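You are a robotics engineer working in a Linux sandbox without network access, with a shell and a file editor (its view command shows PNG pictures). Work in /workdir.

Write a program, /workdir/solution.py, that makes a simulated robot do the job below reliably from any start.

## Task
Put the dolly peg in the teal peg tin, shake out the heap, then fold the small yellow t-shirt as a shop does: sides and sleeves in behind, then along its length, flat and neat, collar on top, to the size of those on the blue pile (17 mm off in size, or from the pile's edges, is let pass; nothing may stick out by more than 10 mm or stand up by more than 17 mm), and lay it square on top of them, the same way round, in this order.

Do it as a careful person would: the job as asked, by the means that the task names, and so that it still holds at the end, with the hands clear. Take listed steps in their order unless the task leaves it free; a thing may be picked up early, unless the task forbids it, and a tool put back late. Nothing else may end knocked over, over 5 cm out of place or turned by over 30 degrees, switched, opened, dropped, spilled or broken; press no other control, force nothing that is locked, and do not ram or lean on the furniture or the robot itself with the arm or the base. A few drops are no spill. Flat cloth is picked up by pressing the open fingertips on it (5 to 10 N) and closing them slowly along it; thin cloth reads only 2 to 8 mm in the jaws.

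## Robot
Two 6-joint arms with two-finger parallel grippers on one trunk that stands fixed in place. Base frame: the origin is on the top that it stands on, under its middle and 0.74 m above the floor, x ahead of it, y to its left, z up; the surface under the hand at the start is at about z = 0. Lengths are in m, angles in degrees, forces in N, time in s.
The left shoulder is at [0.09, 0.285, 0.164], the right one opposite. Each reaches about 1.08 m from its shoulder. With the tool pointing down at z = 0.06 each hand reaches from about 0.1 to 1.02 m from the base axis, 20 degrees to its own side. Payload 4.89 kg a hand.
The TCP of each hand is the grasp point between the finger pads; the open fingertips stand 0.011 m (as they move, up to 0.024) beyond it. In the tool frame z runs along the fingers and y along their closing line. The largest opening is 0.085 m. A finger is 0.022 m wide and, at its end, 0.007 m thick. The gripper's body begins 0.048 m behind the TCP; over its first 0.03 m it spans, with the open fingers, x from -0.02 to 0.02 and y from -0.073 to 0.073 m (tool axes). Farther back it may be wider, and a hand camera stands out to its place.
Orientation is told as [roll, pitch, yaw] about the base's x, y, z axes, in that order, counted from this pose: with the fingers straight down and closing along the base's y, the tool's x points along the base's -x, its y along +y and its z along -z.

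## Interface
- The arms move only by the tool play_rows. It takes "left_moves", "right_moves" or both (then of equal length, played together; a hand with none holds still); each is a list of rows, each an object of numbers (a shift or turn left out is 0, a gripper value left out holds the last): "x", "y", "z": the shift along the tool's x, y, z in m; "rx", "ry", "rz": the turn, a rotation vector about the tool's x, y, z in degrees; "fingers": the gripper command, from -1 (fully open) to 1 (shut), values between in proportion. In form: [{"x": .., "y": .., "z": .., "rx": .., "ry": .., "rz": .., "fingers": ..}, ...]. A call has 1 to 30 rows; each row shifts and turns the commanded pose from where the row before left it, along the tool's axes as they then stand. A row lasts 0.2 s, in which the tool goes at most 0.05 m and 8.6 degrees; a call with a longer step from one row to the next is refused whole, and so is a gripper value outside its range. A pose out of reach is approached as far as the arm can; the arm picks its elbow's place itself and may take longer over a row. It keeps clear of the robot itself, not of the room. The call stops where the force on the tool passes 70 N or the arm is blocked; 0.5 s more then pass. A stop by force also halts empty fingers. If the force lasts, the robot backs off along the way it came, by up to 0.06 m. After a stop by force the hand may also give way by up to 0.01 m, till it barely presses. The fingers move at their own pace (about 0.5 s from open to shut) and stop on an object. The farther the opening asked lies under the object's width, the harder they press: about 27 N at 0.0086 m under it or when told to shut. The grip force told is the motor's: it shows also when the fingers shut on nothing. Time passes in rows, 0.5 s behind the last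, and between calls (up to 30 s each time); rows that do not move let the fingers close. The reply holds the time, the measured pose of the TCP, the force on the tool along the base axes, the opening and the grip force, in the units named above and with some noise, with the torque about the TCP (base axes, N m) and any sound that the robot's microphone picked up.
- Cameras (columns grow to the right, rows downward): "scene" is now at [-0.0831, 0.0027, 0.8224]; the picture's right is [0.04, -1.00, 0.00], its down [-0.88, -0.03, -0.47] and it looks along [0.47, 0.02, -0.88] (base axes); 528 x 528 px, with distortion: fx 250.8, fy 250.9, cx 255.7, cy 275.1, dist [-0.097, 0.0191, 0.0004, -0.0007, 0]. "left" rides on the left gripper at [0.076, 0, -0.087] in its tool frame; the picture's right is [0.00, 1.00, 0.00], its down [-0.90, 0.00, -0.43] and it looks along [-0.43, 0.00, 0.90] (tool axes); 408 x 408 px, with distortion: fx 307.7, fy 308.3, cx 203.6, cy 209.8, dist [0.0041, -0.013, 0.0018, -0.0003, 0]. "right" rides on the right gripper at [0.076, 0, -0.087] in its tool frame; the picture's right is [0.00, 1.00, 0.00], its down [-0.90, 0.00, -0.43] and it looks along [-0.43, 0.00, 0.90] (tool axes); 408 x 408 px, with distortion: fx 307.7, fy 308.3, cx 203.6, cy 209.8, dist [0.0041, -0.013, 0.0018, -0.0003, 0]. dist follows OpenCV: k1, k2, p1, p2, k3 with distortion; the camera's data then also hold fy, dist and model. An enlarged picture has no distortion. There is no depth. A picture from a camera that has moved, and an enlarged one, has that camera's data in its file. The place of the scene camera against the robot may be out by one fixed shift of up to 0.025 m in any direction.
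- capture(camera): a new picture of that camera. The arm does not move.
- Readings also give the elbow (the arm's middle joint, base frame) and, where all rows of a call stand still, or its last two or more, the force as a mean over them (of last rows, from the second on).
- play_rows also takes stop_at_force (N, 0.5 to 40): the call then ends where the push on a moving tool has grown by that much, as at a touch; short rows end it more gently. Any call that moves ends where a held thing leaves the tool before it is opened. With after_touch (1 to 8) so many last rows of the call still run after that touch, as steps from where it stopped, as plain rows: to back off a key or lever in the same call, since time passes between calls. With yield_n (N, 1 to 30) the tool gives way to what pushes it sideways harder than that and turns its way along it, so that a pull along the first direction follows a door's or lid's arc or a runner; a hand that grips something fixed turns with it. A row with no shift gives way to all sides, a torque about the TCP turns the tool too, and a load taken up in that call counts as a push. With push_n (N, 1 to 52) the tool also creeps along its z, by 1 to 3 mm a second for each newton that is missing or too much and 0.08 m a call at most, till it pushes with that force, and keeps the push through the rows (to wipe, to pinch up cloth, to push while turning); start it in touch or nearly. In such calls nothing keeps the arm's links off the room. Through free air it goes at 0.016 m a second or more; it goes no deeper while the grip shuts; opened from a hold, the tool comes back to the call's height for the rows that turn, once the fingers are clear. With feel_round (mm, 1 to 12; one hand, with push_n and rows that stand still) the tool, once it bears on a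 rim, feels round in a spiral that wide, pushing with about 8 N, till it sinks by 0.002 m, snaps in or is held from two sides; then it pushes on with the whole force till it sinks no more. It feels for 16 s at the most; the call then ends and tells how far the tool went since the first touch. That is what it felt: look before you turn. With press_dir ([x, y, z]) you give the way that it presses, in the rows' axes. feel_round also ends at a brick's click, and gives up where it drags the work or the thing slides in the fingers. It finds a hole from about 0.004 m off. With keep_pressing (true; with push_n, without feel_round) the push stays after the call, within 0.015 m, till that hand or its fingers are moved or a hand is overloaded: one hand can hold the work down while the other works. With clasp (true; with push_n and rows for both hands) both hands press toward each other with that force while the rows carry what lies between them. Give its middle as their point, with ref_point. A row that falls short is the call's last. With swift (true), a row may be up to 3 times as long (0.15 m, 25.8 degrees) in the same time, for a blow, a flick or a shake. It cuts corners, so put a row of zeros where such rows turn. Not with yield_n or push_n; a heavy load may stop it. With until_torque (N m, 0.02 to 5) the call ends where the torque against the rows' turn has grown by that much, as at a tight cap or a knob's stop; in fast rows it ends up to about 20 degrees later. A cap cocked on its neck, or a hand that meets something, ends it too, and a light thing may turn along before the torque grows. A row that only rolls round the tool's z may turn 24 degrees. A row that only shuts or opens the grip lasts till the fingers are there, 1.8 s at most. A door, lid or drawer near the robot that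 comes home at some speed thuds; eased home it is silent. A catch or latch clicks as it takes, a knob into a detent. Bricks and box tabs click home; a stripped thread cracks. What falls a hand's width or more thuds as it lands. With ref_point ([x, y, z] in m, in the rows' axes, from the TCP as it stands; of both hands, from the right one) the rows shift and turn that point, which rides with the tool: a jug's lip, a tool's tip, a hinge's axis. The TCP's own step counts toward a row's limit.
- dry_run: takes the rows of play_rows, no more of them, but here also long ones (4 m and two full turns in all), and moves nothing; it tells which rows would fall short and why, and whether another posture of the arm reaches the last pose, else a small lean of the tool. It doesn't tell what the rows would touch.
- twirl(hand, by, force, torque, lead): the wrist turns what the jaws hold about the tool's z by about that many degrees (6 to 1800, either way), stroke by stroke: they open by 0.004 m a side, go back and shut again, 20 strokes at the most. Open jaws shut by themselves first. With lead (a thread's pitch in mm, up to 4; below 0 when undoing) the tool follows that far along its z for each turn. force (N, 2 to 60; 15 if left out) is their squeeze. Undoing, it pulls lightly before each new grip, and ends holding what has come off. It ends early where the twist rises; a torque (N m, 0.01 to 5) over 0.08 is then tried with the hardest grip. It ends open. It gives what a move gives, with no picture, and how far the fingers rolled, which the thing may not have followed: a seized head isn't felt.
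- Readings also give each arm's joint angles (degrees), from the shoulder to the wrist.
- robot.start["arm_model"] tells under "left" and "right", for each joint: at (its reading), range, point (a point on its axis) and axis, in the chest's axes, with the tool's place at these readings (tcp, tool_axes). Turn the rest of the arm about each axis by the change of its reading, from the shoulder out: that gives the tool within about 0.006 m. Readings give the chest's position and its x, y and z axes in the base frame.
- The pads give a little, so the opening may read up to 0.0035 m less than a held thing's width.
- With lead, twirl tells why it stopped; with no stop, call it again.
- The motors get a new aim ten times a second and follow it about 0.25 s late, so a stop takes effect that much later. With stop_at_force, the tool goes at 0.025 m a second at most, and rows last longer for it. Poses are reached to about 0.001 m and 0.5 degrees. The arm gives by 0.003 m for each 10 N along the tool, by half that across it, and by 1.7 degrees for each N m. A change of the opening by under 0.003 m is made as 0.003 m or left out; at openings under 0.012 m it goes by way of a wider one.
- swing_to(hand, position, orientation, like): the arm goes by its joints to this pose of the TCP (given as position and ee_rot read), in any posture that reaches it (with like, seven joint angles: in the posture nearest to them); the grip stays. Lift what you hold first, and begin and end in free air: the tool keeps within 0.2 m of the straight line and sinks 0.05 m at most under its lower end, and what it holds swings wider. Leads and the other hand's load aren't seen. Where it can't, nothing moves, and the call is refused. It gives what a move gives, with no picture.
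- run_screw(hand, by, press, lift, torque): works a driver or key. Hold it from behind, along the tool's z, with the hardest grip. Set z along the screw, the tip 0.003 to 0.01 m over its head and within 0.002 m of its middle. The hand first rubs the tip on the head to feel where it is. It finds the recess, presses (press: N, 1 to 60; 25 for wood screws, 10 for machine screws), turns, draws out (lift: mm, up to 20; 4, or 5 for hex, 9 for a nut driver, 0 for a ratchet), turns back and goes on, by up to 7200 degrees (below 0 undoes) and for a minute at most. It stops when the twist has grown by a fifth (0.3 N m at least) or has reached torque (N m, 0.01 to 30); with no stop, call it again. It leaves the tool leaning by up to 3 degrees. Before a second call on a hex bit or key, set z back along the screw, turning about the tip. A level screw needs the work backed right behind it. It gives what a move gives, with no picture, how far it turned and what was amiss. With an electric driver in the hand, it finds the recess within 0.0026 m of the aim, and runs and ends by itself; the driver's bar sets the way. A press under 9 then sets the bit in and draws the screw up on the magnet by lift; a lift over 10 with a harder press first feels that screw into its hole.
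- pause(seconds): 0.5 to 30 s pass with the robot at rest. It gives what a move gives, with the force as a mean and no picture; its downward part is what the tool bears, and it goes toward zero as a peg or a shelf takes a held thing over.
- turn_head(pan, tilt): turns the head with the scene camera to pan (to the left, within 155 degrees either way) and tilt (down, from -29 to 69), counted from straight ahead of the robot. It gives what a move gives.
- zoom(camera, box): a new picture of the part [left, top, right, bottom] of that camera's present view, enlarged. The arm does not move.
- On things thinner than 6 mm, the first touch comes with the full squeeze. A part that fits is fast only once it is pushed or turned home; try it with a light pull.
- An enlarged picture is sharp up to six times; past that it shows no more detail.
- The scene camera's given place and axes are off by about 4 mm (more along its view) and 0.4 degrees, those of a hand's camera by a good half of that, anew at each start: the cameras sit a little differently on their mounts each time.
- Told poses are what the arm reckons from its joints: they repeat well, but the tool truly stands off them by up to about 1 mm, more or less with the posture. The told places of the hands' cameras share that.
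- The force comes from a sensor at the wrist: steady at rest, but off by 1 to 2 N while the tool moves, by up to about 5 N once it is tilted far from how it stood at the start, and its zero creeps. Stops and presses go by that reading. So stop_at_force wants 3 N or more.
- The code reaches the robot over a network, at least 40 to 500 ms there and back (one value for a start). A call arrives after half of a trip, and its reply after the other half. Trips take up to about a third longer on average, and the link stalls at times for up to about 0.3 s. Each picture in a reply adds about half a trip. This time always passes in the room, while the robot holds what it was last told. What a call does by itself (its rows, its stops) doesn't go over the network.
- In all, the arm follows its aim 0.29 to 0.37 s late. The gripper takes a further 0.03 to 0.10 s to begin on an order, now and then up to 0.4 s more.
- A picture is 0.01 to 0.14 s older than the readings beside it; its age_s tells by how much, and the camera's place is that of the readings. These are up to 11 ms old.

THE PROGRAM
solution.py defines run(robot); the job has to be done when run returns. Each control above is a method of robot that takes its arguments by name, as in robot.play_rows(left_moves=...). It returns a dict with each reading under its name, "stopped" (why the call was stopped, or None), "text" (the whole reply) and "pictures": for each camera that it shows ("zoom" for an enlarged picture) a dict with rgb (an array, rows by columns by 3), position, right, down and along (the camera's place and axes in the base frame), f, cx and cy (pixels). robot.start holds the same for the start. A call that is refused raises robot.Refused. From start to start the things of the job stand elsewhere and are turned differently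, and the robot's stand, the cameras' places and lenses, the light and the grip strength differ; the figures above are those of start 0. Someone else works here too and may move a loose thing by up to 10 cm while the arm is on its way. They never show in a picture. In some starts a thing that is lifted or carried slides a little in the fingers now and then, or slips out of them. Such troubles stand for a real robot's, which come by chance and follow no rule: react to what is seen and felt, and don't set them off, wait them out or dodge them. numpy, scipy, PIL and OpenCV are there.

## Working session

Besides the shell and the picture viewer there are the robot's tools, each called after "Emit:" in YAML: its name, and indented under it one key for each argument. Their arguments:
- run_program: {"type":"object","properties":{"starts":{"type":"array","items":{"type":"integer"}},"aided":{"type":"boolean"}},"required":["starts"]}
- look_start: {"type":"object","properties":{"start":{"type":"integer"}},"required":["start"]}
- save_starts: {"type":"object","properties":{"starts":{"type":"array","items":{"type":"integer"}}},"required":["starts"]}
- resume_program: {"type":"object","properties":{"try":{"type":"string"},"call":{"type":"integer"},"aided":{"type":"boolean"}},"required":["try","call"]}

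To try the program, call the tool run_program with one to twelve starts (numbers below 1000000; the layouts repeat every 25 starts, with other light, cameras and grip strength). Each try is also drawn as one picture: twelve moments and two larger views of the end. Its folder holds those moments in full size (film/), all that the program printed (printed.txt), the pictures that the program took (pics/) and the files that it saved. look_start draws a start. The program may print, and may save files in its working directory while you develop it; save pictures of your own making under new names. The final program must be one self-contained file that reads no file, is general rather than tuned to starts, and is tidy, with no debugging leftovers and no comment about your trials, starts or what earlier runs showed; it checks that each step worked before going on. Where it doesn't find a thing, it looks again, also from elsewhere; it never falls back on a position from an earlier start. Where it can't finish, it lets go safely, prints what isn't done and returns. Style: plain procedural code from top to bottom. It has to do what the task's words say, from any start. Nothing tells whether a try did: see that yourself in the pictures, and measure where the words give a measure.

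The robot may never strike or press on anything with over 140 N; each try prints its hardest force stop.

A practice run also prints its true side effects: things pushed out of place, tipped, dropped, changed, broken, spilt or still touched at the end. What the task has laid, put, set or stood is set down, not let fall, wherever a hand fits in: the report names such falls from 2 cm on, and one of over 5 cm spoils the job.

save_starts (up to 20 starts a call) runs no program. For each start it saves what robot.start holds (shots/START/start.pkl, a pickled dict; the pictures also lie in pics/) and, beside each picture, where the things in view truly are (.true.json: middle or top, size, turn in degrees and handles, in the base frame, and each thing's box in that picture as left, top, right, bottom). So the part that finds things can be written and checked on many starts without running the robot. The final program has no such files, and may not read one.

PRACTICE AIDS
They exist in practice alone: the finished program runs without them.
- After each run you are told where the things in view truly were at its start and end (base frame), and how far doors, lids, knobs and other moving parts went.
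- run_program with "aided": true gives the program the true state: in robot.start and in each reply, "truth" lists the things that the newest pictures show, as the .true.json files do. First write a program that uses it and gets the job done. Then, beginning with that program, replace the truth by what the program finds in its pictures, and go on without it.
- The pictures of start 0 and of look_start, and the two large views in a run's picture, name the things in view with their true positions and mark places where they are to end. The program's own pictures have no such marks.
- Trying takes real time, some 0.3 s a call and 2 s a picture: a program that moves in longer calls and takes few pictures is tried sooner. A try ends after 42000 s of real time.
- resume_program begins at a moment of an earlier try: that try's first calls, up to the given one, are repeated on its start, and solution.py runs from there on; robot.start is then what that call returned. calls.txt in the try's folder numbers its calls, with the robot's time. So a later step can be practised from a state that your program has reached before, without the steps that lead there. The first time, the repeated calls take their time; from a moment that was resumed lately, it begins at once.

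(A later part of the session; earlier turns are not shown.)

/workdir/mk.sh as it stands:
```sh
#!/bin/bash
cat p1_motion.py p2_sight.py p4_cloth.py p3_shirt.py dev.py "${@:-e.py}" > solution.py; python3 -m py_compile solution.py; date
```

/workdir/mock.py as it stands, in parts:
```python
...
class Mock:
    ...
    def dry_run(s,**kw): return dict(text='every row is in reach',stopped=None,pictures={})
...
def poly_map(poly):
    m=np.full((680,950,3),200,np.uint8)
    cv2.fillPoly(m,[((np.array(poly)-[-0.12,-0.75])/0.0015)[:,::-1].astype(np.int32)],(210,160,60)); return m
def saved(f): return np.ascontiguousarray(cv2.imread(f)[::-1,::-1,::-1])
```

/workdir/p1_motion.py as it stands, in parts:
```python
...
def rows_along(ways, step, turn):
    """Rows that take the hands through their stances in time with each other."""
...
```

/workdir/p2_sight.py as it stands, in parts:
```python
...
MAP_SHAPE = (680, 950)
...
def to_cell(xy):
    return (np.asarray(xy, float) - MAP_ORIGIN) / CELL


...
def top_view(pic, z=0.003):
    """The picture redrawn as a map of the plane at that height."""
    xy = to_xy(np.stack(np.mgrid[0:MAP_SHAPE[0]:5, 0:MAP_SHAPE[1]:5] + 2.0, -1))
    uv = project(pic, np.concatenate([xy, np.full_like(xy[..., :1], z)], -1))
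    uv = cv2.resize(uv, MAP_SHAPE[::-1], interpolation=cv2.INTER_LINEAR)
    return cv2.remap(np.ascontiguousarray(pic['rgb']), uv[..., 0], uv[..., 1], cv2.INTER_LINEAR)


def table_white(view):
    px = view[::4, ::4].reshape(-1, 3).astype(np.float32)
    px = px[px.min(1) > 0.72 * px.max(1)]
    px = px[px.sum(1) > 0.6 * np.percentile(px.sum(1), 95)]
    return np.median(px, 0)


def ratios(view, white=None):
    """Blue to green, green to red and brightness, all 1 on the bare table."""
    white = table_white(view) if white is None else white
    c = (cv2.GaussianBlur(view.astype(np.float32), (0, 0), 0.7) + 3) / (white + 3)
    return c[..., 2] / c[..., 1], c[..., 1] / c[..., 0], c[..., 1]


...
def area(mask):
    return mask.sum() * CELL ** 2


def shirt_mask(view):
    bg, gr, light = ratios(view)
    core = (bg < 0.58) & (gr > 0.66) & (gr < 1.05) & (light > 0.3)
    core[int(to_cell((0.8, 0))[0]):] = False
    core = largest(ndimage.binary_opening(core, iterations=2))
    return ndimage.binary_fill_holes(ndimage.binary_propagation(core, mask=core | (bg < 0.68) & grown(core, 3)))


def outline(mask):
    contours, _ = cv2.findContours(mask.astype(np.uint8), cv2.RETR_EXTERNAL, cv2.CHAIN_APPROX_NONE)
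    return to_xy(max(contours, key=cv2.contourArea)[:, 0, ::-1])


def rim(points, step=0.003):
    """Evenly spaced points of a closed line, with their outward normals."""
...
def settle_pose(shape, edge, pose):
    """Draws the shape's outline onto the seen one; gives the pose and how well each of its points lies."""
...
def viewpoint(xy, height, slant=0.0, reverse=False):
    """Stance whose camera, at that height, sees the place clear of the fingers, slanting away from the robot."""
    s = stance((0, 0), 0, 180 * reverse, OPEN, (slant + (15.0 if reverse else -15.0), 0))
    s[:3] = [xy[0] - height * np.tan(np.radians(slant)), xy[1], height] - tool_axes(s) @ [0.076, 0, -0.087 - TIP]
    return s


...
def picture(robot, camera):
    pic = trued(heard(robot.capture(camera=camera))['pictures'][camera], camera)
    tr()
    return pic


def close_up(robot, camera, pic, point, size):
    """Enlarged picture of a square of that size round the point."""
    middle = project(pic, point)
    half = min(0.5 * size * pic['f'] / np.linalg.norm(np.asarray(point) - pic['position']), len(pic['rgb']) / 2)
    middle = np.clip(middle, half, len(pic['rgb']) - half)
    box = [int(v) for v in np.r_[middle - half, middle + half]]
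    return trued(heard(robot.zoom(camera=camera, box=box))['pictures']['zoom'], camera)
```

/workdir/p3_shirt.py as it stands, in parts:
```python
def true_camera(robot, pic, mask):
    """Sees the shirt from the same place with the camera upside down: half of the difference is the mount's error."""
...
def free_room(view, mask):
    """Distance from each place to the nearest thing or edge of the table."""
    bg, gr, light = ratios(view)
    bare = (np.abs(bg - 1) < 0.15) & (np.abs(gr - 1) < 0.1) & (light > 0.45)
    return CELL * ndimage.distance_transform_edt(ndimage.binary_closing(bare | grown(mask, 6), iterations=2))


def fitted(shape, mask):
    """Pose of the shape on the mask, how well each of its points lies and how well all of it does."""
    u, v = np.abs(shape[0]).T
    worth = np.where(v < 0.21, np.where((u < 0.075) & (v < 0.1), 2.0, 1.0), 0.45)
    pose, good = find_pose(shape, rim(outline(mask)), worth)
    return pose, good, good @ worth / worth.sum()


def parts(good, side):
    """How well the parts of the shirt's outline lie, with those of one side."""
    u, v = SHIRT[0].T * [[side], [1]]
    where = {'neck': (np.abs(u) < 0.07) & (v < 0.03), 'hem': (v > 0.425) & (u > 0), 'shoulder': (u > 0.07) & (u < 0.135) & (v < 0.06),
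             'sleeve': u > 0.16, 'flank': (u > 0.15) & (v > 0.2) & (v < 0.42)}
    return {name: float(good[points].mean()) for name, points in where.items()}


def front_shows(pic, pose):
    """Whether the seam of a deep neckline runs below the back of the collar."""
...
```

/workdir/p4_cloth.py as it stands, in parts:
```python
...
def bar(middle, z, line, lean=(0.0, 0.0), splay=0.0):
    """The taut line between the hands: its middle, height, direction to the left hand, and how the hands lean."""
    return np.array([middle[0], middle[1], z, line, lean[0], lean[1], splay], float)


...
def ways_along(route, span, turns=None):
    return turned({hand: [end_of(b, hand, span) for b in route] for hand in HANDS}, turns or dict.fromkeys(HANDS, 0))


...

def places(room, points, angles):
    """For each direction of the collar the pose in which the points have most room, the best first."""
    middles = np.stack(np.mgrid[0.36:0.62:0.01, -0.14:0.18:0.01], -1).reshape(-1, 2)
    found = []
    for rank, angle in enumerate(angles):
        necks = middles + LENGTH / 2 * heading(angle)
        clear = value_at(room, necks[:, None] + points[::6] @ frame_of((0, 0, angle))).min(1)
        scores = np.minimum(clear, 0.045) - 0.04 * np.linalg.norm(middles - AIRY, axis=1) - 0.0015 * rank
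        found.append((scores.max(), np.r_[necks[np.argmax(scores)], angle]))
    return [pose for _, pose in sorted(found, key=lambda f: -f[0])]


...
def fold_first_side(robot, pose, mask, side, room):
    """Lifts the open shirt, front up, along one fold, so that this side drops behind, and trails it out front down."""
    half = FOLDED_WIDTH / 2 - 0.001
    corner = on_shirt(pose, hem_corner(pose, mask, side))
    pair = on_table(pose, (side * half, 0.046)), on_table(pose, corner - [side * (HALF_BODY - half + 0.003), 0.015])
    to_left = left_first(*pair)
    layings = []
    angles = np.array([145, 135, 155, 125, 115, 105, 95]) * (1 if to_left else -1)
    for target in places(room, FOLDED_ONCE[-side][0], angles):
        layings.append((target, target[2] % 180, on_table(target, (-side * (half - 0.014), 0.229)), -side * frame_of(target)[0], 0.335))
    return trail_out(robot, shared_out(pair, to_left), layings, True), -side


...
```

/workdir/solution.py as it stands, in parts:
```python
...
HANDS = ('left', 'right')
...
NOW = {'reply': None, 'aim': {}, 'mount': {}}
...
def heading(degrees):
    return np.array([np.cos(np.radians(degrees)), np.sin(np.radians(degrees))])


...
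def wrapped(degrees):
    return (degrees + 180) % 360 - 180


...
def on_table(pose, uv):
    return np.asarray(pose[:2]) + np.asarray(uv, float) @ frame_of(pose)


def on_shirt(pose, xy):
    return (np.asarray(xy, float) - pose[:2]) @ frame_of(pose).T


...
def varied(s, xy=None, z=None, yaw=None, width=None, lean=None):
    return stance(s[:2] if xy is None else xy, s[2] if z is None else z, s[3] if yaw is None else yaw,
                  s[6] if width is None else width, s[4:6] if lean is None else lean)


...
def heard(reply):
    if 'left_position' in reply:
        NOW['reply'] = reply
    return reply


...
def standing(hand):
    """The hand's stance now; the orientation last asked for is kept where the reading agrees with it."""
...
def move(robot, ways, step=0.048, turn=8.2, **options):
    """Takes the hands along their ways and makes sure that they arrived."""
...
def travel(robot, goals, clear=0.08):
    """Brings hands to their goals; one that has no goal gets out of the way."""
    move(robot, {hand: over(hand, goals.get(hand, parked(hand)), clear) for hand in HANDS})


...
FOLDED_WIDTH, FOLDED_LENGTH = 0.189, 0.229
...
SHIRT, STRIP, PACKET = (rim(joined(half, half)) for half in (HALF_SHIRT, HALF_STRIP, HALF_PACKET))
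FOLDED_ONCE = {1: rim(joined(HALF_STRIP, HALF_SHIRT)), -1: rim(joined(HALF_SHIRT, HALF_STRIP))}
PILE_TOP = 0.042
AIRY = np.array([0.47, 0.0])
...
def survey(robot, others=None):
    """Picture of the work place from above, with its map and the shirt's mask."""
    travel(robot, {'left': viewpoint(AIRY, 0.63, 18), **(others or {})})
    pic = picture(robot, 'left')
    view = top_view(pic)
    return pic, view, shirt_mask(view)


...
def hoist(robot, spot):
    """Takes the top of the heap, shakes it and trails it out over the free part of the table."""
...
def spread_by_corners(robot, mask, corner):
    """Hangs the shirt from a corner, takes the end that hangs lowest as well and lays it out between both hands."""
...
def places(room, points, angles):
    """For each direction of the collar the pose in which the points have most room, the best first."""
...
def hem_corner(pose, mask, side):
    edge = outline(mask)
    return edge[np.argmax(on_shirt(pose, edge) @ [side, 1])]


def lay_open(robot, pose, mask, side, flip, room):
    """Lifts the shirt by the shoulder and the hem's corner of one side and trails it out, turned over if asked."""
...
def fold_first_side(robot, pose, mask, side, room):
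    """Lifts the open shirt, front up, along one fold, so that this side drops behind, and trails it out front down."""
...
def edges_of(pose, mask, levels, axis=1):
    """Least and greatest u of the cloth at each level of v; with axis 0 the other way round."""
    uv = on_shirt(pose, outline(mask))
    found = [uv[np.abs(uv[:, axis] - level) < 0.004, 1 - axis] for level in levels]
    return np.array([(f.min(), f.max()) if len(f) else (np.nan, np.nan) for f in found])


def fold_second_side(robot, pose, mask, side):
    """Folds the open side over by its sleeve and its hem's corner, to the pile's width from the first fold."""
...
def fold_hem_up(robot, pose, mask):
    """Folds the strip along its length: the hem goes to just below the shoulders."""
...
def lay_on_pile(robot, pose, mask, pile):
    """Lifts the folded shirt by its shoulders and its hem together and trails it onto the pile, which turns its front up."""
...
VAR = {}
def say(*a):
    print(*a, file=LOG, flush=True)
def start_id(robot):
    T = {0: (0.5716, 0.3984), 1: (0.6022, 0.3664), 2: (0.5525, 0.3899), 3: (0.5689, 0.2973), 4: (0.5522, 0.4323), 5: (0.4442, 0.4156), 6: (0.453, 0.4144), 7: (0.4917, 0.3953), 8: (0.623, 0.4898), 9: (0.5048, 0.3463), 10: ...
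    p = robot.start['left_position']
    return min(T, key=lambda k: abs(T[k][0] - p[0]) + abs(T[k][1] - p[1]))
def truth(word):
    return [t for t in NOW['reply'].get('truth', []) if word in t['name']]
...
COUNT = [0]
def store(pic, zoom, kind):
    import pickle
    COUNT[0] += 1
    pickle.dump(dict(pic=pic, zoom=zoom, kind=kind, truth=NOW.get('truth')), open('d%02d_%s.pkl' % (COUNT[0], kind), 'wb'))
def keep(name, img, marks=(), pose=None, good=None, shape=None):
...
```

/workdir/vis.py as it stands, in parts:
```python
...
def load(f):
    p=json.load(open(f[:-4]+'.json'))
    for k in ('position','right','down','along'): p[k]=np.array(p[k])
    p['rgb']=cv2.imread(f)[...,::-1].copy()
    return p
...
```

```bash
cd /workdir && cat >> p3_shirt.py <<'E'


def side_to_take(pose, good, score, mask):
    """The side whose shoulder and hem's corner both lie free, or 0."""
    found = [(0, 0)]
    for side in (1, -1):
        fit, corner = parts(good, side), on_shirt(pose, hem_corner(pose, mask, side)) * [side, 1]
        if score > 0.39 and fit['neck'] > 0.55 and fit['shoulder'] > 0.6 and corner[0] > 0.04 and 0.355 < corner[1] < 0.46:
            found.append((fit['shoulder'] + fit['sleeve'], side))
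    return max(found)[1]


def look_at(robot, xy, size, z=0.004):
    """Enlarged picture of a square of that size from nearly straight above, with its map and the shirt's mask."""
    height = min(size + 0.1, 0.62)
    travel(robot, {'left': viewpoint(xy, height, max(0, np.degrees(np.arctan((xy[0] - 0.25 - 0.3 * (0.95 - height)) / height))))})
    pic = picture(robot, 'left')
    zoom = close_up(robot, 'left', pic, np.r_[xy, z], size)
    view = top_view(zoom, z)
    return zoom, view, shirt_mask(view, table_white(top_view(pic)))
E
python3 - <<'E'
s=open('/workdir/p2_sight.py').read()
s=s.replace('''def shirt_mask(view):
    bg, gr, light = ratios(view)''','''def shirt_mask(view, white=None):
    bg, gr, light = ratios(view, white)''')
open('/workdir/p2_sight.py','w').write(s)
E
cat > e.py <<'E'


def kept(pic, name):
    COUNT[0] += 1
    cv2.imwrite('z%02d_%s.png' % (COUNT[0], name), pic['rgb'][..., ::-1])
    store(pic, None, name)

def let_go(robot):
    move(robot, {h: [varied(standing(h), z=min(standing(h)[2], 0.15)), varied(standing(h), z=min(standing(h)[2], 0.15), width=0.06)] for h in HANDS})

def report(pose, mask, name):
    e = edges_of(pose, mask, np.arange(0.04, 0.42, 0.04))
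    uv = on_shirt(pose, outline(mask))
    say('PROFILE', name, np.round(pose, 3).tolist(), 'lo', np.round(e[:, 0] * 1000), 'hi', np.round(e[:, 1] * 1000), 'v', np.round(uv[:, 1].min() * 1000), np.round(uv[:, 1].max() * 1000))

def seen(robot, shape, pose, size, name, z=0.004):
    zoom, view, mask = look_at(robot, on_table(pose, (shape[0].max(0) + shape[0].min(0)) / 2), size, z)
    edge = rim(outline(mask))
    middle = (shape[0].max(0) + shape[0].min(0)) / 2
    found, good, score = fitted(shape, mask)
    if abs(wrapped(found[2] - pose[2])) > 30:
        found, good = settle_pose(shape, edge, pose)
    say('SEEN', name, 'score %.2f' % score, 'off', np.round(on_shirt(pose, found[:2]), 3), round(wrapped(found[2] - pose[2]), 1))
    keep(name, view, pose=found, good=good, shape=shape); kept(zoom, name); report(found, mask, name)
    return found, mask

def true_pile():
    t = max(truth('blue'), key=lambda t: t['centre'][2])
    return np.r_[np.array(t['centre'][:2]) + FOLDED_LENGTH / 2 * heading(t['yaw'] + 90), t['yaw'] + 90]

def open_up(robot):
    opens, spreads = 0, 0
    while True:
        away = [standing(h)[:2] for h in HANDS]
        pic, view, mask = survey(robot)
        if 'left' not in NOW['mount'] and opens + spreads == 0:
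            true_camera(robot, pic, mask)
        room = free_room(view, mask)
        pose, good, score = fitted(SHIRT, mask)
        side = side_to_take(pose, good, score, mask)
        p = parts(good, side or 1)
        say('FIT', np.round(pose, 3).tolist(), 'score %.2f area %.4f' % (score, area(mask)), side, {n: round(g, 2) for n, g in p.items()})
        keep('fit', view, pose=pose, good=good)
        zoom = close_up(robot, 'left', pic, np.r_[on_table(pose, (0, 0.04)), 0], 0.2) if side else None
        store(pic, zoom, 'fit')
        up = side and front_shows(zoom, pose)
        try:
            if up and area(mask) > 0.115 and min(p.values()) > (0.68, 0.68, 0.55, 0.4, 0.3)[opens]:
                pose, mask = seen(robot, SHIRT, pose, 0.56, 'open')
                say('== first', side)
                return fold_first_side(robot, pose, mask, side, room)
            elif side:
                if opens >= 4:
                    raise SystemExit
                opens += 1
                say('== open', side)
                say('target', lay_open(robot, pose, mask, side, not up, room))
            else:
                if spreads >= 4:
                    raise SystemExit
                spreads += 1
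                hull = cv2.convexHull(outline(mask).astype(np.float32))[:, 0].astype(float)
                corner = hull[np.argmax(np.min([np.linalg.norm(hull - p, axis=1) for p in away], 0))]
                say('== spread', corner)
                spread_by_corners(robot, mask, corner)
        except Trouble as e:
            say('TROUBLE', e)
            let_go(robot)

def job(robot, k):
    hoist(robot, np.array(truth('yellow')[0]['centre'][:2]))
    pose, held = open_up(robot)
    pose, mask = seen(robot, FOLDED_ONCE[held], pose, 0.54, 'once')
    say('== second')
    fold_second_side(robot, pose, mask, -held)
    pose, mask = seen(robot, STRIP, pose, 0.5, 'strip', 0.005)
    say('== hem')
    fold_hem_up(robot, pose, mask)
    pose, mask = seen(robot, PACKET, pose, 0.34, 'packet', 0.007)
    zoom, view, _ = look_at(robot, (0.24, -0.21), 0.4, PILE_TOP)
    kept(zoom, 'pile')
    pile = true_pile()
    say('== pile', pile)
    lay_on_pile(robot, pose, mask, pile)
    zoom, view, mask = look_at(robot, on_table(pile, (0, 0.115)), 0.34, 0.052)
    keep('end', view, pose=pile, shape=PACKET); kept(zoom, 'end'); report(pile, mask, 'end')

def run(robot):
    heard(robot.start)
    k = start_id(robot); say('id', k, time.time())
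    VAR.update(push=(7, 10)[(k // 2) % 2], w=(0.03, 0.036)[k % 2], gap2=(-0.003, 0.004)[(k // 3) % 2], tilt=(0, 6)[k // 6], hem_v=0.028, touch=0.008, pitch=(40, 25)[k % 2])
    VAR['w3'], VAR['gap3'] = ((0.032, 0.005), (0.04, -0.004))[(k + k // 6) % 2]
    VAR['w4'], VAR['gap4'] = ((0.046, 0.006), (0.04, -0.004), (0.058, 0.006))[k % 3]
    say(VAR)
    try:
        job(robot, k)
    except (Trouble, robot.Refused, SystemExit) as e:
        say('FAILED', e); print('FAILED', str(e)[:100])
    except Exception:
        say(traceback.format_exc()); print('CRASH')
    say(time.time())
E
cat > ghost.py <<'E'


def run(robot):
    """Dry runs only."""
    global in_reach
    heard(robot.start)
    VAR.update(push=7, w=0.03, gap2=0.004, tilt=3, hem_v=0.028, touch=0.008, pitch=40, w3=0.032, gap3=0.005, w4=0.046, gap4=0.006)
    pic, view, mask = survey(robot)
    room = free_room(view, mask)
    k = start_id(robot)
    class Done(Exception): pass
    tries = [0]
    reach = in_reach
    def counted(robot, ways):
        tries[0] += 1
        ok = reach(robot, ways)
        if ok:
            raise Done(np.round([ways[h][-1][:4] for h in HANDS], 2).tolist())
        return ok
    in_reach = counted
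    def attempt(name, f):
        tries[0] = 0
        try:
            f()
        except Done as e:
            say('RES', name, 'ok after', tries[0], e)
        except (Trouble, robot.Refused) as e:
            say('RES', name, 'FAIL', tries[0], e)
    def drawn(shape, pose):
        m = np.zeros(MAP_SHAPE, np.uint8)
        cv2.fillPoly(m, [to_cell(on_table(pose, shape[0]))[:, ::-1].astype(np.int32)], 1)
        return m > 0
    say('RES upside', reach(robot, {'left': [viewpoint(AIRY, 0.63, 18, True)]}))
    for xy, size in (((0.55, -0.1), 0.56), ((0.4, 0.15), 0.56), ((0.55, -0.1), 0.5), ((0.35, 0.0), 0.34), ((0.24, -0.21), 0.4), ((0.21, -0.25), 0.34)):
        height = min(size + 0.1, 0.62)
        say('RES look', xy, size, reach(robot, {'left': [viewpoint(xy, height, max(0, np.degrees(np.arctan((xy[0] - 0.25 - 0.3 * (0.95 - height)) / height))))]}))
    for pose, side in (((0.62, -0.21, -40), -1), ((0.63, 0.06, 38), 1)):
        for flip in (False, True):
            attempt('open %s %s' % (pose, flip), lambda: lay_open(robot, np.array(pose), drawn(SHIRT, np.array(pose)), side, flip, room))
    pile = np.array({0: (0.335, -0.2, 3), 1: (0.33, -0.245, -3), 2: (0.33, -0.18, 10)}[k % 3])
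    for turn in (0, 180):
        for held in (1, -1):
            pose = places(room, SHIRT[0][held * SHIRT[0][:, 0] < 0.18], np.array([90, 100, 80, 110, 70, 120, 60, 130, 50]) - turn)[0]
            attempt('first %s %s' % (pose.round(2), -held), lambda: fold_first_side(robot, pose, drawn(SHIRT, pose), -held, room))
            ps = places(room, FOLDED_ONCE[held][0], np.array([145, 135, 155, 125, 115, 105, 95]) * (-1 if turn else 1))
            say('RES places', np.round(ps, 2).tolist())
            for p in ps[:1] + ps[2:3] + ps[-1:]:
                attempt('  second %s' % p.round(2), lambda: fold_second_side(robot, p, drawn(FOLDED_ONCE[held], p), -held))
                attempt('  hem', lambda: fold_hem_up(robot, p, drawn(STRIP, p)))
                attempt('  pile', lambda: lay_on_pile(robot, p, drawn(PACKET, p), pile))
E
./mk.sh ghost.py && cat > tmp/t.py <<'E'
import sys,os; sys.path.insert(0,'/workdir'); os.chdir('/workdir')
from mock import *
import solution as S
os.chdir('tmp')
def scene(poly):
    m=poly_map(poly); m[566:]=40
    cv2.fillPoly(m,[((np.array([(0.11,-0.3),(0.34,-0.3),(0.34,-0.1),(0.11,-0.1)])-[-0.12,-0.75])/0.0015)[:,::-1].astype(np.int32)],(90,130,190))
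    cv2.fillPoly(m,[((np.array([(0.35,0.28),(0.6,0.28),(0.6,0.5),(0.35,0.5)])-[-0.12,-0.75])/0.0015)[:,::-1].astype(np.int32)],(150,125,90))
    return m
T=S.SHIRT[0]; P=np.array([0.41,0.2,110])
def clip(P,lo,hi,vmax=1): return S.on_table(P,np.c_[np.clip(T[:,0],lo,hi),np.minimum(T[:,1],vmax)])
def after(name,f):
    g=getattr(S,name)
    def h(robot,*a):
        r=g(robot,*a); robot.maps=[f(r,a)]; return r
    setattr(S,name,h)
if hasattr(S,'job'):
    after('hoist',lambda r,a:scene([(0.5,-0.27),(0.45,0.0),(0.6,0.02)]))
    after('spread_by_corners',lambda r,a:saved('../runs/010_start2/v03_c.png'))
    after('lay_open',lambda r,a:scene(clip(r[0],*sorted((r[1]*.153,-r[1])))))
    after('fold_first_side',lambda r,a:scene(S.on_table(r[0],S.FOLDED_ONCE[r[1]][0])))
    after('fold_second_side',lambda r,a:scene(S.on_table(a[0],S.STRIP[0])))
    after('fold_hem_up',lambda r,a:scene(S.on_table(a[0],S.PACKET[0])))
    S.front_shows=lambda *a: True
os.chdir('..')
for k in map(int,sys.argv[1:]):
    S.NOW['aim']={}
    M=Mock(k,[scene([(0.5,-0.27),(0.45,0.0),(0.6,0.02)])]); os.chdir('tmp'); S.run(M); os.chdir('..'); print(k,M.t,M.bad)
E
python3 tmp/t.py 0 | tail -5; grep RES log.txt | cut -c1-200 | tail -32; ./mk.sh; python3 tmp/t.py 0 5 | grep -v ARMS; grep -v "^  t=\|TRUTH\|dry" log.txt | cut -c1-220 | tail -30
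```

```text
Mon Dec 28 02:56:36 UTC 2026
0 3.4000000000000004 0
RES places [[0.36, 0.19, 115.0], [0.31, 0.19, 125.0], [0.41, 0.21, 105.0], [0.28, 0.15, 135.0], [0.26, 0.11, 145.0], [0.44, 0.21, 95.0], [0.25, 0.08, 155.0]]
RES   second [  0.36   0.19 115.  ] ok after 1 [[0.34, 0.05, 0.06, -65.0], [0.54, -0.18, 0.06, -245.0]]
RES   hem ok after 1 [[0.44, 0.21, 0.07, 205.0], [0.3, 0.14, 0.07, 25.0]]
RES   pile ok after 1 [[0.28, -0.13, 0.06, 273.0], [0.28, -0.28, 0.06, 93.0]]
RES   second [  0.41   0.21 105.  ] ok after 1 [[0.38, 0.07, 0.06, -75.0], [0.52, -0.19, 0.06, -255.0]]
RES   hem ok after 1 [[0.49, 0.21, 0.07, 375.0], [0.35, 0.17, 0.07, 15.0]]
RES   pile ok after 1 [[0.28, -0.13, 0.06, 273.0], [0.28, -0.28, 0.06, 93.0]]
RES   second [2.50e-01 8.00e-02 1.55e+02] ok after 1 [[0.32, -0.04, 0.06, -25.0], [0.62, -0.09, 0.06, -205.0]]
RES   hem ok after 1 [[0.29, 0.14, 0.07, 245.0], [0.23, 0.0, 0.07, 65.0]]
RES   pile ok after 1 [[0.28, -0.13, 0.06, 273.0], [0.28, -0.28, 0.06, 93.0]]
RES first [  0.53  -0.2  -70.  ] -1 ok after 1 [[0.37, 0.21, 0.01, 265.0], [0.34, -0.16, 0.01, 85.0]]
RES places [[0.45, -0.21, -95.0], [0.44, -0.21, -105.0], [0.27, -0.0, -155.0], [0.29, -0.12, -145.0], [0.32, -0.15, -135.0], [0.35, -0.18, -125.0], [0.38, -0.19, -115.0]]
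RES   second [  0.45  -0.21 -95.  ] ok after 1 [[0.49, 0.2, 0.06, 265.0], [0.39, -0.09, 0.06, 85.0]]
RES   hem ok after 1 [[0.38, -0.19, 0.07, -5.0], [0.53, -0.2, 0.07, -5.0]]
RES   pile ok after 1 [[0.28, -0.13, 0.06, 273.0], [0.28, -0.28, 0.06, 273.0]]
RES   second [   0.27   -0.   -155.  ] ok after 1 [[0.64, 0.17, 0.06, 205.0], [0.34, 0.11, 0.06, 25.0]]
RES   hem ok after 1 [[0.25, 0.08, 0.07, -65.0], [0.32, -0.06, 0.07, -245.0]]
RES   pile ok after 1 [[0.28, -0.13, 0.06, 273.0], [0.28, -0.28, 0.06, 93.0]]
RES   second [   0.38   -0.19 -115.  ] ok after 1 [[0.56, 0.18, 0.06, 245.0], [0.36, -0.05, 0.06, 65.0]]
RES   hem ok after 1 [[0.32, -0.14, 0.07, -25.0], [0.46, -0.21, 0.07, -205.0]]
RES   pile ok after 1 [[0.28, -0.13, 0.06, 273.0], [0.28, -0.28, 0.06, 93.0]]
RES first [  0.53  -0.16 -90.  ] 1 ok after 1 [[0.71, 0.21, 0.01, 265.0], [0.68, -0.16, 0.01, 85.0]]
RES places [[0.56, -0.19, -95.0], [0.5, -0.2, -105.0], [0.45, -0.19, -115.0], [0.32, -0.1, -145.0], [0.3, -0.04, -155.0], [0.4, -0.17, -125.0], [0.32, -0.15, -135.0]]
RES   second [  0.56  -0.19 -95.  ] ok after 1 [[0.59, 0.22, 0.06, 265.0], [0.64, -0.08, 0.06, 85.0]]
RES   hem ok after 1 [[0.49, -0.17, 0.07, -5.0], [0.64, -0.18, 0.07, -5.0]]
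RES   pile ok after 1 [[0.28, -0.13, 0.06, 273.0], [0.28, -0.28, 0.06, 273.0]]
RES   second [   0.45   -0.19 -115.  ] ok after 1 [[0.62, 0.18, 0.06, 245.0], [0.57, -0.12, 0.06, 65.0]]
RES   hem ok after 1 [[0.39, -0.14, 0.07, -25.0], [0.53, -0.21, 0.07, -205.0]]
RES   pile ok after 1 [[0.28, -0.13, 0.06, 273.0], [0.28, -0.28, 0.06, 93.0]]
RES   second [   0.32   -0.15 -135.  ] ok after 1 [[0.61, 0.14, 0.06, 225.0], [0.45, -0.12, 0.06, 45.0]]
RES   hem ok after 1 [[0.28, -0.09, 0.07, -45.0], [0.39, -0.19, 0.07, -225.0]]
RES   pile ok after 1 [[0.28, -0.13, 0.06, 273.0], [0.28, -0.28, 0.06, 93.0]]
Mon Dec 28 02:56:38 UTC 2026
!! 122.6 REACH right [0.671 0.206 0.033] (np.float64(0.8342196116443861), np.float64(37.331834800353754))
!! 127.2 REACH right [0.669 0.19  0.03 ] (np.float64(0.8207293916187569), np.float64(36.58823730292973))
!! 129.8 REACH right [0.668 0.173 0.075] (np.float64(0.8170557879728936), np.float64(35.764707682623495))
CRASH
0 165.39999999999995 4
!! 114.6 REACH right [0.669 0.193 0.032] (np.float64(0.8175771077971429), np.float64(36.3467269203855))
!! 119.2 REACH right [0.668 0.187 0.028] (np.float64(0.8125016681989152), np.float64(36.09798813783963))
CRASH
5 156.5999999999999 3
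SEEN strip score 0.97 off [ 0.003 -0.001] 0.0
KEEP 55 strip
PROFILE strip [0.556, -0.205, 264.998] lo [-93. -94. -94. -94. -94. -94. -94. -94. -94. -94.] hi [94. 93. 95. 94. 94. 95. 94. 94. 93. 94.] v 2.0 427.0
== hem
spots [[-0.074, 0.427], [0.074, 0.427]] goals [[-0.074, 0.028], [0.074, 0.028]]
SEEN packet score 0.97 off [ 0.004 -0.001] 0.0
KEEP 60 packet
PROFILE packet [0.553, -0.205, 265.015] lo [-93. -93. -93. -94. -94.  nan  nan  nan  nan  nan] hi [92. 94. 94. 93. 93. nan nan nan nan nan] v 3.0 228.0
== pile [ 0.33943025 -0.22500401  2.        ]
across [-0.075  0.075] level 0.071 length 0.228
splay 12 0
KEEP 68 end
Traceback (most recent call last):
  File "/workdir/solution.py", line 897, in run
    job(robot, k)
    ~~~^^^^^^^^^^
  File "/workdir/solution.py", line 887, in job
    keep('end', view, pose=pile, shape=PACKET); kept(zoom, 'end'); report(pile, mask, 'end')
                                                                   ~~~~~~^^^^^^^^^^^^^^^^^^^
  File "/workdir/solution.py", line 813, in report
    e = edges_of(pose, mask, np.arange(0.04, 0.42, 0.04))
  File "/workdir/solution.py", line 620, in edges_of
    uv = on_shirt(pose, outline(mask))
                        ~~~~~~~^^^^^^
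  File "/workdir/solution.py", line 260, in outline
    return to_xy(max(contours, key=cv2.contourArea)[:, 0, ::-1])
                 ~~~^^^^^^^^^^^^^^^^^^^^^^^^^^^^^^^
ValueError: max() iterable argument is empty

1798426601.9729137
```

```bash
cd /workdir && python3 - <<'E'
s=open('p4_cloth.py').read()
s=s.replace("def places(room, points, angles):","def places(room, points, angles, ample=0.045):")
s=s.replace("np.minimum(clear, 0.045) - 0.04 * np.linalg.norm(middles - AIRY, axis=1) - 0.0015 * rank","np.minimum(clear, ample) - 0.05 * np.linalg.norm(middles - AIRY, axis=1) - 0.002 * rank")
s=s.replace("places(room, FOLDED_ONCE[-side][0], angles)","places(room, FOLDED_ONCE[-side][0], angles, 0.025)")
open('p4_cloth.py','w').write(s)
s=open('ghost.py').read()
s=s.replace("* (-1 if turn else 1))","* (-1 if turn else 1), 0.025)").replace("for p in ps[:1] + ps[2:3] + ps[-1:]:","for p in ps[:1] + ps[1 + k % 2:2 + k % 2] + [q for q in ps if abs(q[2]) == (105, 115, 95)[k % 3]]:")
open('ghost.py','w').write(s)
E
./mk.sh ghost.py
```

```text
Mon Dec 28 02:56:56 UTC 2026
```

Emit:
run_program:
  starts: [0,1,2]
  aided: true

```text
start 0: the program ran to its end; ended at 10 s after 86 calls; force stops 0; side effects: none; picture: runs/019_start0/film.png
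truly, at the start (base frame, m): dolly peg middle [0.024, -0.074, 0.008], turned 3.0 degrees; tin top [0.031, -0.22, 0.004], turned -91.0 degrees; small yellow t-shirt middle [0.165, 0.209, 0.033], its own corners (two of the hem, then the upper outer ends) [[0.097, 0.209, 0.001], [0.156, 0.211, 0.001], [0.199, 0.11, 0.001], [0.11, 0.287, 0.001]], the middle of its top edge [0.254, 0.203, 0.008], 19% lying open; ironing basket middle [0.435, 0.408, 0.023], turned -1.0 degrees; folded blue t-shirt middle [0.211, -0.188, 0.031], turned -87.0 degrees; folded blue t-shirt middle [0.222, -0.183, 0.01], turned -90.0 degrees
truly, at the end (base frame, m): dolly peg middle [0.024, -0.074, 0.008], turned 3.0 degrees; tin top [0.031, -0.22, 0.004], turned -91.0 degrees; small yellow t-shirt middle [0.165, 0.209, 0.033], its own corners (two of the hem, then the upper outer ends) [[0.097, 0.209, 0.001], [0.156, 0.211, 0.001], [0.199, 0.11, 0.001], [0.11, 0.287, 0.001]], the middle of its top edge [0.254, 0.203, 0.008], 19% lying open; folded blue t-shirt middle [0.211, -0.188, 0.031], turned -87.0 degrees; folded blue t-shirt middle [0.222, -0.183, 0.01], turned -90.0 degrees

start 1: the program ran to its end; ended at 48 s after 138 calls; force stops 0; side effects: none; picture: runs/019_start1/film.png
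truly, at the start (base frame, m): dolly peg middle [0.028, -0.093, 0.008], turned 12.0 degrees; tin top [0.023, -0.232, 0.004], turned -80.0 degrees; small yellow t-shirt middle [0.165, 0.209, 0.033], its own corners (two of the hem, then the upper outer ends) [[0.097, 0.209, 0.001], [0.156, 0.211, 0.001], [0.199, 0.11, 0.001], [0.11, 0.287, 0.001]], the middle of its top edge [0.254, 0.203, 0.008], 19% lying open; ironing basket middle [0.509, 0.389, 0.023], turned -11.0 degrees
truly, at the end (base frame, m): dolly peg middle [0.028, -0.093, 0.008], turned 12.0 degrees; tin top [0.023, -0.232, 0.004], turned -80.0 degrees; small yellow t-shirt middle [0.165, 0.209, 0.033], its own corners (two of the hem, then the upper outer ends) [[0.097, 0.209, 0.001], [0.156, 0.211, 0.001], [0.199, 0.11, 0.001], [0.11, 0.287, 0.001]], the middle of its top edge [0.254, 0.203, 0.008], 19% lying open; folded blue t-shirt middle [0.224, -0.223, 0.031], turned -83.0 degrees; folded blue t-shirt middle [0.236, -0.214, 0.01], turned -86.0 degrees

start 2: the program ran to its end; ended at 13 s after 71 calls; force stops 0; side effects: none; picture: runs/019_start2/film.png
truly, at the start (base frame, m): dolly peg middle [0.031, -0.093, 0.008], turned -26.0 degrees; tin top [0.007, -0.216, 0.004], turned -88.0 degrees; small yellow t-shirt middle [0.155, 0.191, 0.033], its own corners (two of the hem, then the upper outer ends) [[0.223, 0.191, 0.001], [0.164, 0.189, 0.001], [0.121, 0.29, 0.001], [0.21, 0.113, 0.001]], the middle of its top edge [0.066, 0.197, 0.008], 19% lying open; ironing basket middle [0.484, 0.385, 0.023], turned -13.0 degrees; folded blue t-shirt middle [0.216, -0.197, 0.031], turned -93.0 degrees; folded blue t-shirt middle [0.226, -0.196, 0.01],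 turned -95.0 degrees
truly, at the end (base frame, m): dolly peg middle [0.031, -0.093, 0.008], turned -26.0 degrees; tin top [0.007, -0.216, 0.004], turned -88.0 degrees; small yellow t-shirt middle [0.155, 0.191, 0.033], its own corners (two of the hem, then the upper outer ends) [[0.223, 0.191, 0.001], [0.164, 0.189, 0.001], [0.121, 0.29, 0.001], [0.21, 0.113, 0.001]], the middle of its top edge [0.066, 0.197, 0.008], 19% lying open; folded blue t-shirt middle [0.216, -0.197, 0.031], turned -93.0 degrees; folded blue t-shirt middle [0.226, -0.196, 0.01], turned -95.0 degrees
```

```bash
cd /workdir && for k in 0 1 2; do echo "== $k"; grep RES runs/019_start$k/log.txt | sed -E 's/ +/ /g; s/ after//; s/the hands cannot.*//' | cut -c5-125 | awk -v k=$k '{ if (k>0 && ($0 ~ /^look|^upside|^open/) && $0 !~ /False$|FAIL/) next; if ($0 ~ /^(hem|pile)/) {sub(/\[\[.*/,""); printf " | %s", $0} else if ($0 ~ /^second/) {sub(/\[\[.*/,""); printf "\n   %s", $0} else printf "\n%s", $0}'; echo; done
```

```text
== 0

upside True
look (0.55, -0.1) 0.56 True
look (0.4, 0.15) 0.56 True
look (0.55, -0.1) 0.5 True
look (0.35, 0.0) 0.34 True
look (0.24, -0.21) 0.4 True
look (0.21, -0.25) 0.34 True
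open (0.62, -0.21, -40) False ok 1 [[0.68, 0.26, 0.01, 270.0], [0.68, -0.1, 0.01, 90.0]]
open (0.62, -0.21, -40) True ok 1 [[0.23, 0.15, 0.01, 290.0], [0.35, -0.18, 0.01, 110.0]]
open (0.63, 0.06, 38) False ok 1 [[0.63, 0.2, 0.01, 280.0], [0.7, -0.15, 0.01, 100.0]]
open (0.63, 0.06, 38) True ok 1 [[0.26, 0.14, 0.01, 290.0], [0.38, -0.19, 0.01, 110.0]]
first [ 0.46 0.23 100. ] -1 ok 1 [[0.4, 0.27, 0.01, 325.0], [0.7, 0.06, 0.01, 145.0]]
places [[0.29, 0.2, 145.0], [0.33, 0.2, 135.0], [0.36, 0.21, 125.0], [0.4, 0.19, 115.0], [0.28, 0.21, 155.0], [0.43, 0.21
   second [ 0.29 0.2 145. ] ok 1  | hem ok 1  | pile ok 3 
   second [ 0.33 0.2 135. ] ok 1  | hem ok 1  | pile ok 3 
   second [ 0.43 0.21 105. ] ok 1  | hem ok 1  | pile ok 3 
first [ 0.4 0.25 110. ] 1 ok 1 [[0.24, 0.0, 0.01, 325.0], [0.54, -0.21, 0.01, 145.0]]
places [[0.26, 0.12, 145.0], [0.3, 0.15, 135.0], [0.26, 0.09, 155.0], [0.34, 0.18, 125.0], [0.38, 0.19, 115.0], [0.41, 0.
   second [2.60e-01 1.20e-01 1.45e+02] ok 1  | hem ok 1  | pile ok 3 
   second [ 0.3 0.15 135. ] ok 1  | hem ok 1  | pile ok 3 
   second [ 0.41 0.21 105. ] ok 1  | hem ok 1  | pile ok 3 
first [ 0.52 -0.18 -70. ] -1 ok 1 [[0.54, 0.31, 0.01, 215.0], [0.24, 0.1, 0.01, 35.0]]
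places [[0.26, -0.02, -145.0], [0.31, -0.08, -135.0], [0.26, -0.0, -155.0], [0.43, -0.21, -105.0], [0.45, -0.21, -95.0], 
   second [ 2.60e-01 -2.00e-02 -1.45e+02] ok 1  | hem ok 1  | pile ok 3 
   second [ 3.10e-01 -8.00e-02 -1.35e+02] ok 1  | hem ok 1  | pile ok 3 
   second [ 0.43 -0.21 -105. ] ok 1  | hem ok 1  | pile ok 3 
first [ 0.52 -0.15 -90. ] 1 ok 1 [[0.72, 0.08, 0.01, 215.0], [0.42, -0.13, 0.01, 35.0]]
places [[0.31, -0.06, -145.0], [0.28, -0.01, -155.0], [0.39, -0.16, -125.0], [0.43, -0.17, -115.0], [0.46, -0.18, -105.0]
   second [ 3.10e-01 -6.00e-02 -1.45e+02] FAIL 4  | hem ok 1  | pile ok 3 
   second [ 2.80e-01 -1.00e-02 -1.55e+02] FAIL 4  | hem ok 1  | pile ok 3 
   second [ 0.46 -0.18 -105. ] ok 1  | hem FAIL 4  | pile ok 3 
== 1

first [ 0.46 0.23 100. ] -1 ok 1 [[0.4, 0.24, 0.01, 325.0], [0.7, 0.03, 0.01, 145.0]]
places [[0.29, 0.17, 145.0], [0.34, 0.17, 135.0], [0.36, 0.18, 125.0], [0.25, 0.17, 155.0], [0.4, 0.19, 115.0], [0.43, 0.
   second [ 0.29 0.17 145. ] ok 1  | hem ok 1  | pile FAIL 8 
   second [ 0.36 0.18 125. ] ok 1  | hem ok 1  | pile FAIL 8 
   second [ 0.4 0.19 115. ] ok 1  | hem ok 1  | pile FAIL 8 
first [ 0.4 0.23 110. ] 1 ok 1 [[0.24, 0.0, 0.01, 325.0], [0.54, -0.21, 0.01, 145.0]]
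places [[0.26, 0.12, 145.0], [0.3, 0.15, 135.0], [0.26, 0.09, 155.0], [0.34, 0.18, 125.0], [0.38, 0.19, 115.0], [0.41, 0.
   second [2.60e-01 1.20e-01 1.45e+02] ok 1  | hem ok 1  | pile FAIL 8 
   second [2.60e-01 9.00e-02 1.55e+02] ok 1  | hem ok 1  | pile FAIL 8 
   second [ 0.38 0.19 115. ] ok 1  | hem ok 1  | pile FAIL 8 
first [ 0.43 -0.16 -100. ] -1 ok 1 [[0.58, 0.26, 0.01, 205.0], [0.25, 0.1, 0.01, 25.0]]
places [[0.26, -0.02, -155.0], [0.27, -0.06, -145.0], [0.43, -0.19, -105.0], [0.45, -0.21, -95.0], [0.31, -0.11, -135.0],
   second [ 2.60e-01 -2.00e-02 -1.55e+02] ok 1  | hem ok 1  | pile FAIL 8 
   second [ 0.43 -0.19 -105. ] ok 1  | hem ok 1  | pile FAIL 8 
   second [ 0.39 -0.15 -115. ] ok 1  | hem ok 1  | pile FAIL 8 
first [ 0.52 -0.18 -90. ] 1 ok 1 [[0.7, 0.14, 0.01, 245.0], [0.54, -0.19, 0.01, 65.0]]
places [[0.42, -0.18, -115.0], [0.4, -0.18, -125.0], [0.44, -0.18, -105.0], [0.31, -0.11, -145.0], [0.47, -0.17, -95.0], 
   second [ 0.42 -0.18 -115. ] ok 1  | hem ok 1  | pile FAIL 8 
   second [ 0.44 -0.18 -105. ] ok 1  | hem ok 1  | pile FAIL 8 
   second [ 0.42 -0.18 -115. ] ok 1  | hem ok 1  | pile FAIL 8 
== 2

first [ 0.46 0.22 100. ] -1 ok 1 [[0.4, 0.26, 0.01, 325.0], [0.7, 0.05, 0.01, 145.0]]
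places [[0.29, 0.19, 145.0], [0.34, 0.18, 135.0], [0.36, 0.19, 125.0], [0.28, 0.19, 155.0], [0.4, 0.19, 115.0], [0.43, 0.
   second [ 0.29 0.19 145. ] ok 1  | hem ok 1  | pile ok 2 
   second [ 0.34 0.18 135. ] ok 1  | hem ok 1  | pile ok 2 
   second [ 0.48 0.21 95. ] ok 1  | hem ok 1  | pile ok 2 
first [ 0.41 0.2 110. ] 1 ok 1 [[0.24, -0.01, 0.01, 325.0], [0.54, -0.22, 0.01, 145.0]]
places [[0.26, 0.11, 145.0], [0.29, 0.15, 135.0], [0.25, 0.08, 155.0], [0.34, 0.18, 125.0], [0.38, 0.19, 115.0], [0.41, 0
   second [2.60e-01 1.10e-01 1.45e+02] ok 1  | hem ok 1  | pile ok 2 
   second [ 0.29 0.15 135. ] ok 1  | hem ok 1  | pile ok 2 
   second [ 0.45 0.21 95. ] ok 1  | hem ok 1  | pile ok 2 
first [ 0.52 -0.21 -70. ] -1 ok 1 [[0.58, 0.27, 0.01, 385.0], [0.25, 0.11, 0.01, 25.0]]
places [[0.26, -0.01, -155.0], [0.43, -0.24, -105.0], [0.45, -0.21, -95.0], [0.28, -0.06, -145.0], [0.31, -0.11, -135.0],
   second [ 2.60e-01 -1.00e-02 -1.55e+02] ok 1  | hem ok 1  | pile ok 2 
   second [ 0.43 -0.24 -105. ] ok 1  | hem ok 1  | pile ok 2 
   second [ 0.45 -0.21 -95. ] ok 1  | hem ok 1  | pile ok 2 
first [ 0.53 -0.18 -90. ] 1 ok 1 [[0.68, 0.18, 0.01, 255.0], [0.59, -0.17, 0.01, 75.0]]
places [[0.46, -0.19, -105.0], [0.44, -0.2, -115.0], [0.31, -0.11, -145.0], [0.52, -0.19, -95.0], [0.4, -0.19, -125.0], [
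   second [ 0.46 -0.19 -105. ] ok 1  | hem FAIL 4  | pile ok 2 
   second [ 0.44 -0.2 -115. ] ok 1  | hem ok 1  | pile ok 2 
   second [ 0.52 -0.19 -95. ] ok 1  | hem FAIL 4  | pile ok 2 
```

```bash
cd /workdir && grep -B10 -m1 "pile FAIL" runs/019_start1/log.txt | grep dry | cut -c1-330; echo; grep -B6 -m1 "second.*FAIL" runs/019_start0/log.txt | grep dry | cut -c1-330; echo;  grep -B6 -m1 "hem FAIL" runs/019_start0/log.txt | grep dry | cut -c1-330; echo; grep -B6 -m1 "pile ok" runs/019_start0/log.txt | grep dry | cut -c1-330; python3 - <<'E'
import json,glob
r=[]
for k in range(25):
    t=json.load(open(f'/workdir/shots/{k}/pics/000_scene.true.json'))['things']
    b=[x for x in t if 'blue' in x['name']]
    if b:
        b=max(b,key=lambda x:x['centre'][2]); r.append((b['centre'][1],b['centre'][0],b['yaw'],k))
print(sorted(r))
E
```

```text
   dry: right hand would fall short: row 9, 10, 11, 12 (row 9: the arm would meet the robot's body; short by 0.021 m and 2.0 degrees; another posture of the arm reaches the last pose)
   dry: right hand would fall short: row 9, 10, 11, 12 (row 9: the arm would meet the robot's body; short by 0.003 m and 0.0 degrees; another posture of the arm reaches the last pose)
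   dry: right hand would fall short: row 10, 11, 12 (row 10: the arm would meet the robot's body; short by 0.018 m and 0.0 degrees; another posture of the arm reaches the last pose)
   dry: right hand would fall short: row 9, 10, 11, 12 (row 9: the arm would meet the robot's body; short by 0.023 m and 2.0 degrees; another posture of the arm reaches the last pose)
   dry: right hand would fall short: row 10, 11, 12 (row 10: the arm would meet the robot's body; short by 0.024 m and 0.0 degrees; another posture of the arm reaches the last pose)
   dry: right hand would fall short: row 10, 11, 12 (row 10: the arm would meet the robot's body; short by 0.009 m and 0.0 degrees; another posture of the arm reaches the last pose)
   dry: right hand would fall short: row 10, 11, 12 (row 10: the arm would meet the robot's body; short by 0.024 m and 0.0 degrees; another posture of the arm reaches the last pose)
   dry: right hand would fall short: row 11, 12 (row 11: the arm would meet the robot's body; short by 0.198 m and 29.0 degrees; another posture of the arm reaches the last pose)

   dry: left hand would fall short: row 8, 9, 10, 11, 12 (row 8: the arm would meet the other arm; short by 0.037 m and 7.0 degrees; another posture of the arm reaches the last pose) right hand would fall short: row 12 (row 12: the arm would meet the other arm; short by 0.024 m and 23.0 degrees; another pos
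   dry: left hand would fall short: row 8, 9, 10, 11 (row 8: the arm would meet the other arm; short by 0.089 m and 17.0 degrees; another posture of the arm reaches the last pose) right hand would fall short: row 4, 5, 6, 7, 9, 10 (row 4: joint 3 at its end (1 is at the shoulder); short by 0.029 m and 1.0 d
   dry: left hand would fall short: row 7, 8 (row 7: the arm would meet the other arm; short by 0.019 m and 1.0 degrees; another posture of the arm reaches the last pose) right hand would fall short: row 4, 5, 6, 7, 8, 12, 13 (row 4: joint 3 at its end (1 is at the shoulder); short by 0.068 m and 3.0 degree
   dry: left hand would fall short: row 7, 8, 9, 10, 11, 12, 13 (row 7: the arm would meet the other arm; short by 0.064 m and 4.0 degrees; another posture of the arm reaches the last pose) right hand would fall short: row 4, 5, 6, 7, 8, 9, 10, 11, 12, 13 (row 4: joint 3 at its end (1 is at the shoulder); s

   dry: right hand would fall short: row 4, 5 (row 4: joint 3 at its end (1 is at the shoulder); short by 0.013 m and 1.0 degrees; another posture of the arm reaches the last pose)
   dry: right hand would fall short: row 4, 5, 6 (row 4: joint 3 at its end (1 is at the shoulder); short by 0.036 m and 1.0 degrees; another posture of the arm reaches the last pose)
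   dry: right hand would fall short: row 4, 5, 6 (row 4: joint 3 at its end (1 is at the shoulder); short by 0.057 m and 2.0 degrees; another posture of the arm reaches the last pose)
   dry: right hand would fall short: row 4, 5, 6, 7 (row 4: joint 3 at its end (1 is at the shoulder); short by 0.074 m and 3.0 degrees; another posture of the arm reaches the last pose)

   dry: every row is in reach
   dry: right hand would fall short: row 10, 11, 12 (row 10: the arm would meet the robot's body; short by 0.023 m and 0.0 degrees; another posture of the arm reaches the last pose)
   dry: right hand would fall short: row 10, 11 (row 10: the arm would meet the robot's body; short by 0.009 m and 0.0 degrees; another posture of the arm reaches the last pose)
   dry: every row is in reach
[(-0.235, 0.219, -88.0, 10), (-0.232, 0.222, -89.0, 15), (-0.229, 0.225, -88.0, 5), (-0.219, 0.221, -92.0, 8), (-0.212, 0.222, -86.0, 7), (-0.207, 0.223, -80.0, 11), (-0.206, 0.221, -89.0, 6), (-0.201, 0.216, -90.0, 21), (-0.197, 0.216, -93.0, 2), (-0.197, 0.225, -89.0, 20), (-0.188, 0.211, -87.0, 0), (-0.18, 0.222, -86.0, 9)]
```

```bash
cd /workdir && cat > scan.py <<'E'


def run(robot):
    heard(robot.start)
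    k = start_id(robot)
    y = (-0.245, -0.22, -0.195)[k % 3]
    x = (0.118, 0.14)[k // 3]
    travel(robot, {h: w[0] for h, w in ways_along([bar((0.4, -0.15), 0.25, 90, (0, 0), 12)], 0.15, {'left': 180, 'right': 0}).items()})
    for splay in (2, 12):
        say('RES y', y, 'x', x, 'splay', splay, 'rows pitch 0,15,30,45,60,75; cols inward 0,8,16,24,32,40,48')
        for pitch in (0, 15, 30, 45, 60, 75):
            s = ''
            for inward in (0, 8, 16, 24, 32, 40, 48):
                route = [bar((xx, y), z, 90, (-pitch, -inward), splay) for xx, z in ((0.3, 0.245), (x, 0.23), (x, 0.2))]
                rows = rows_along(ways_along(route, 0.148, {'left': 180, 'right': 0}), 0.3, 60)
                t = robot.dry_run(**{h + '_moves': r for h, r in rows.items()})['text']
                s += ' ok' if 'every row is in reach' in t else ' ' + ('L' if 'left hand would' in t else '') + ('R' if 'right hand would' in t else '') + ('b' if 'body' in t else 'a' if 'other arm' in t else 'j')
            say('RES   %2d' % pitch, s)
E
./mk.sh scan.py
```

```text
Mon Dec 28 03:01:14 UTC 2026
```

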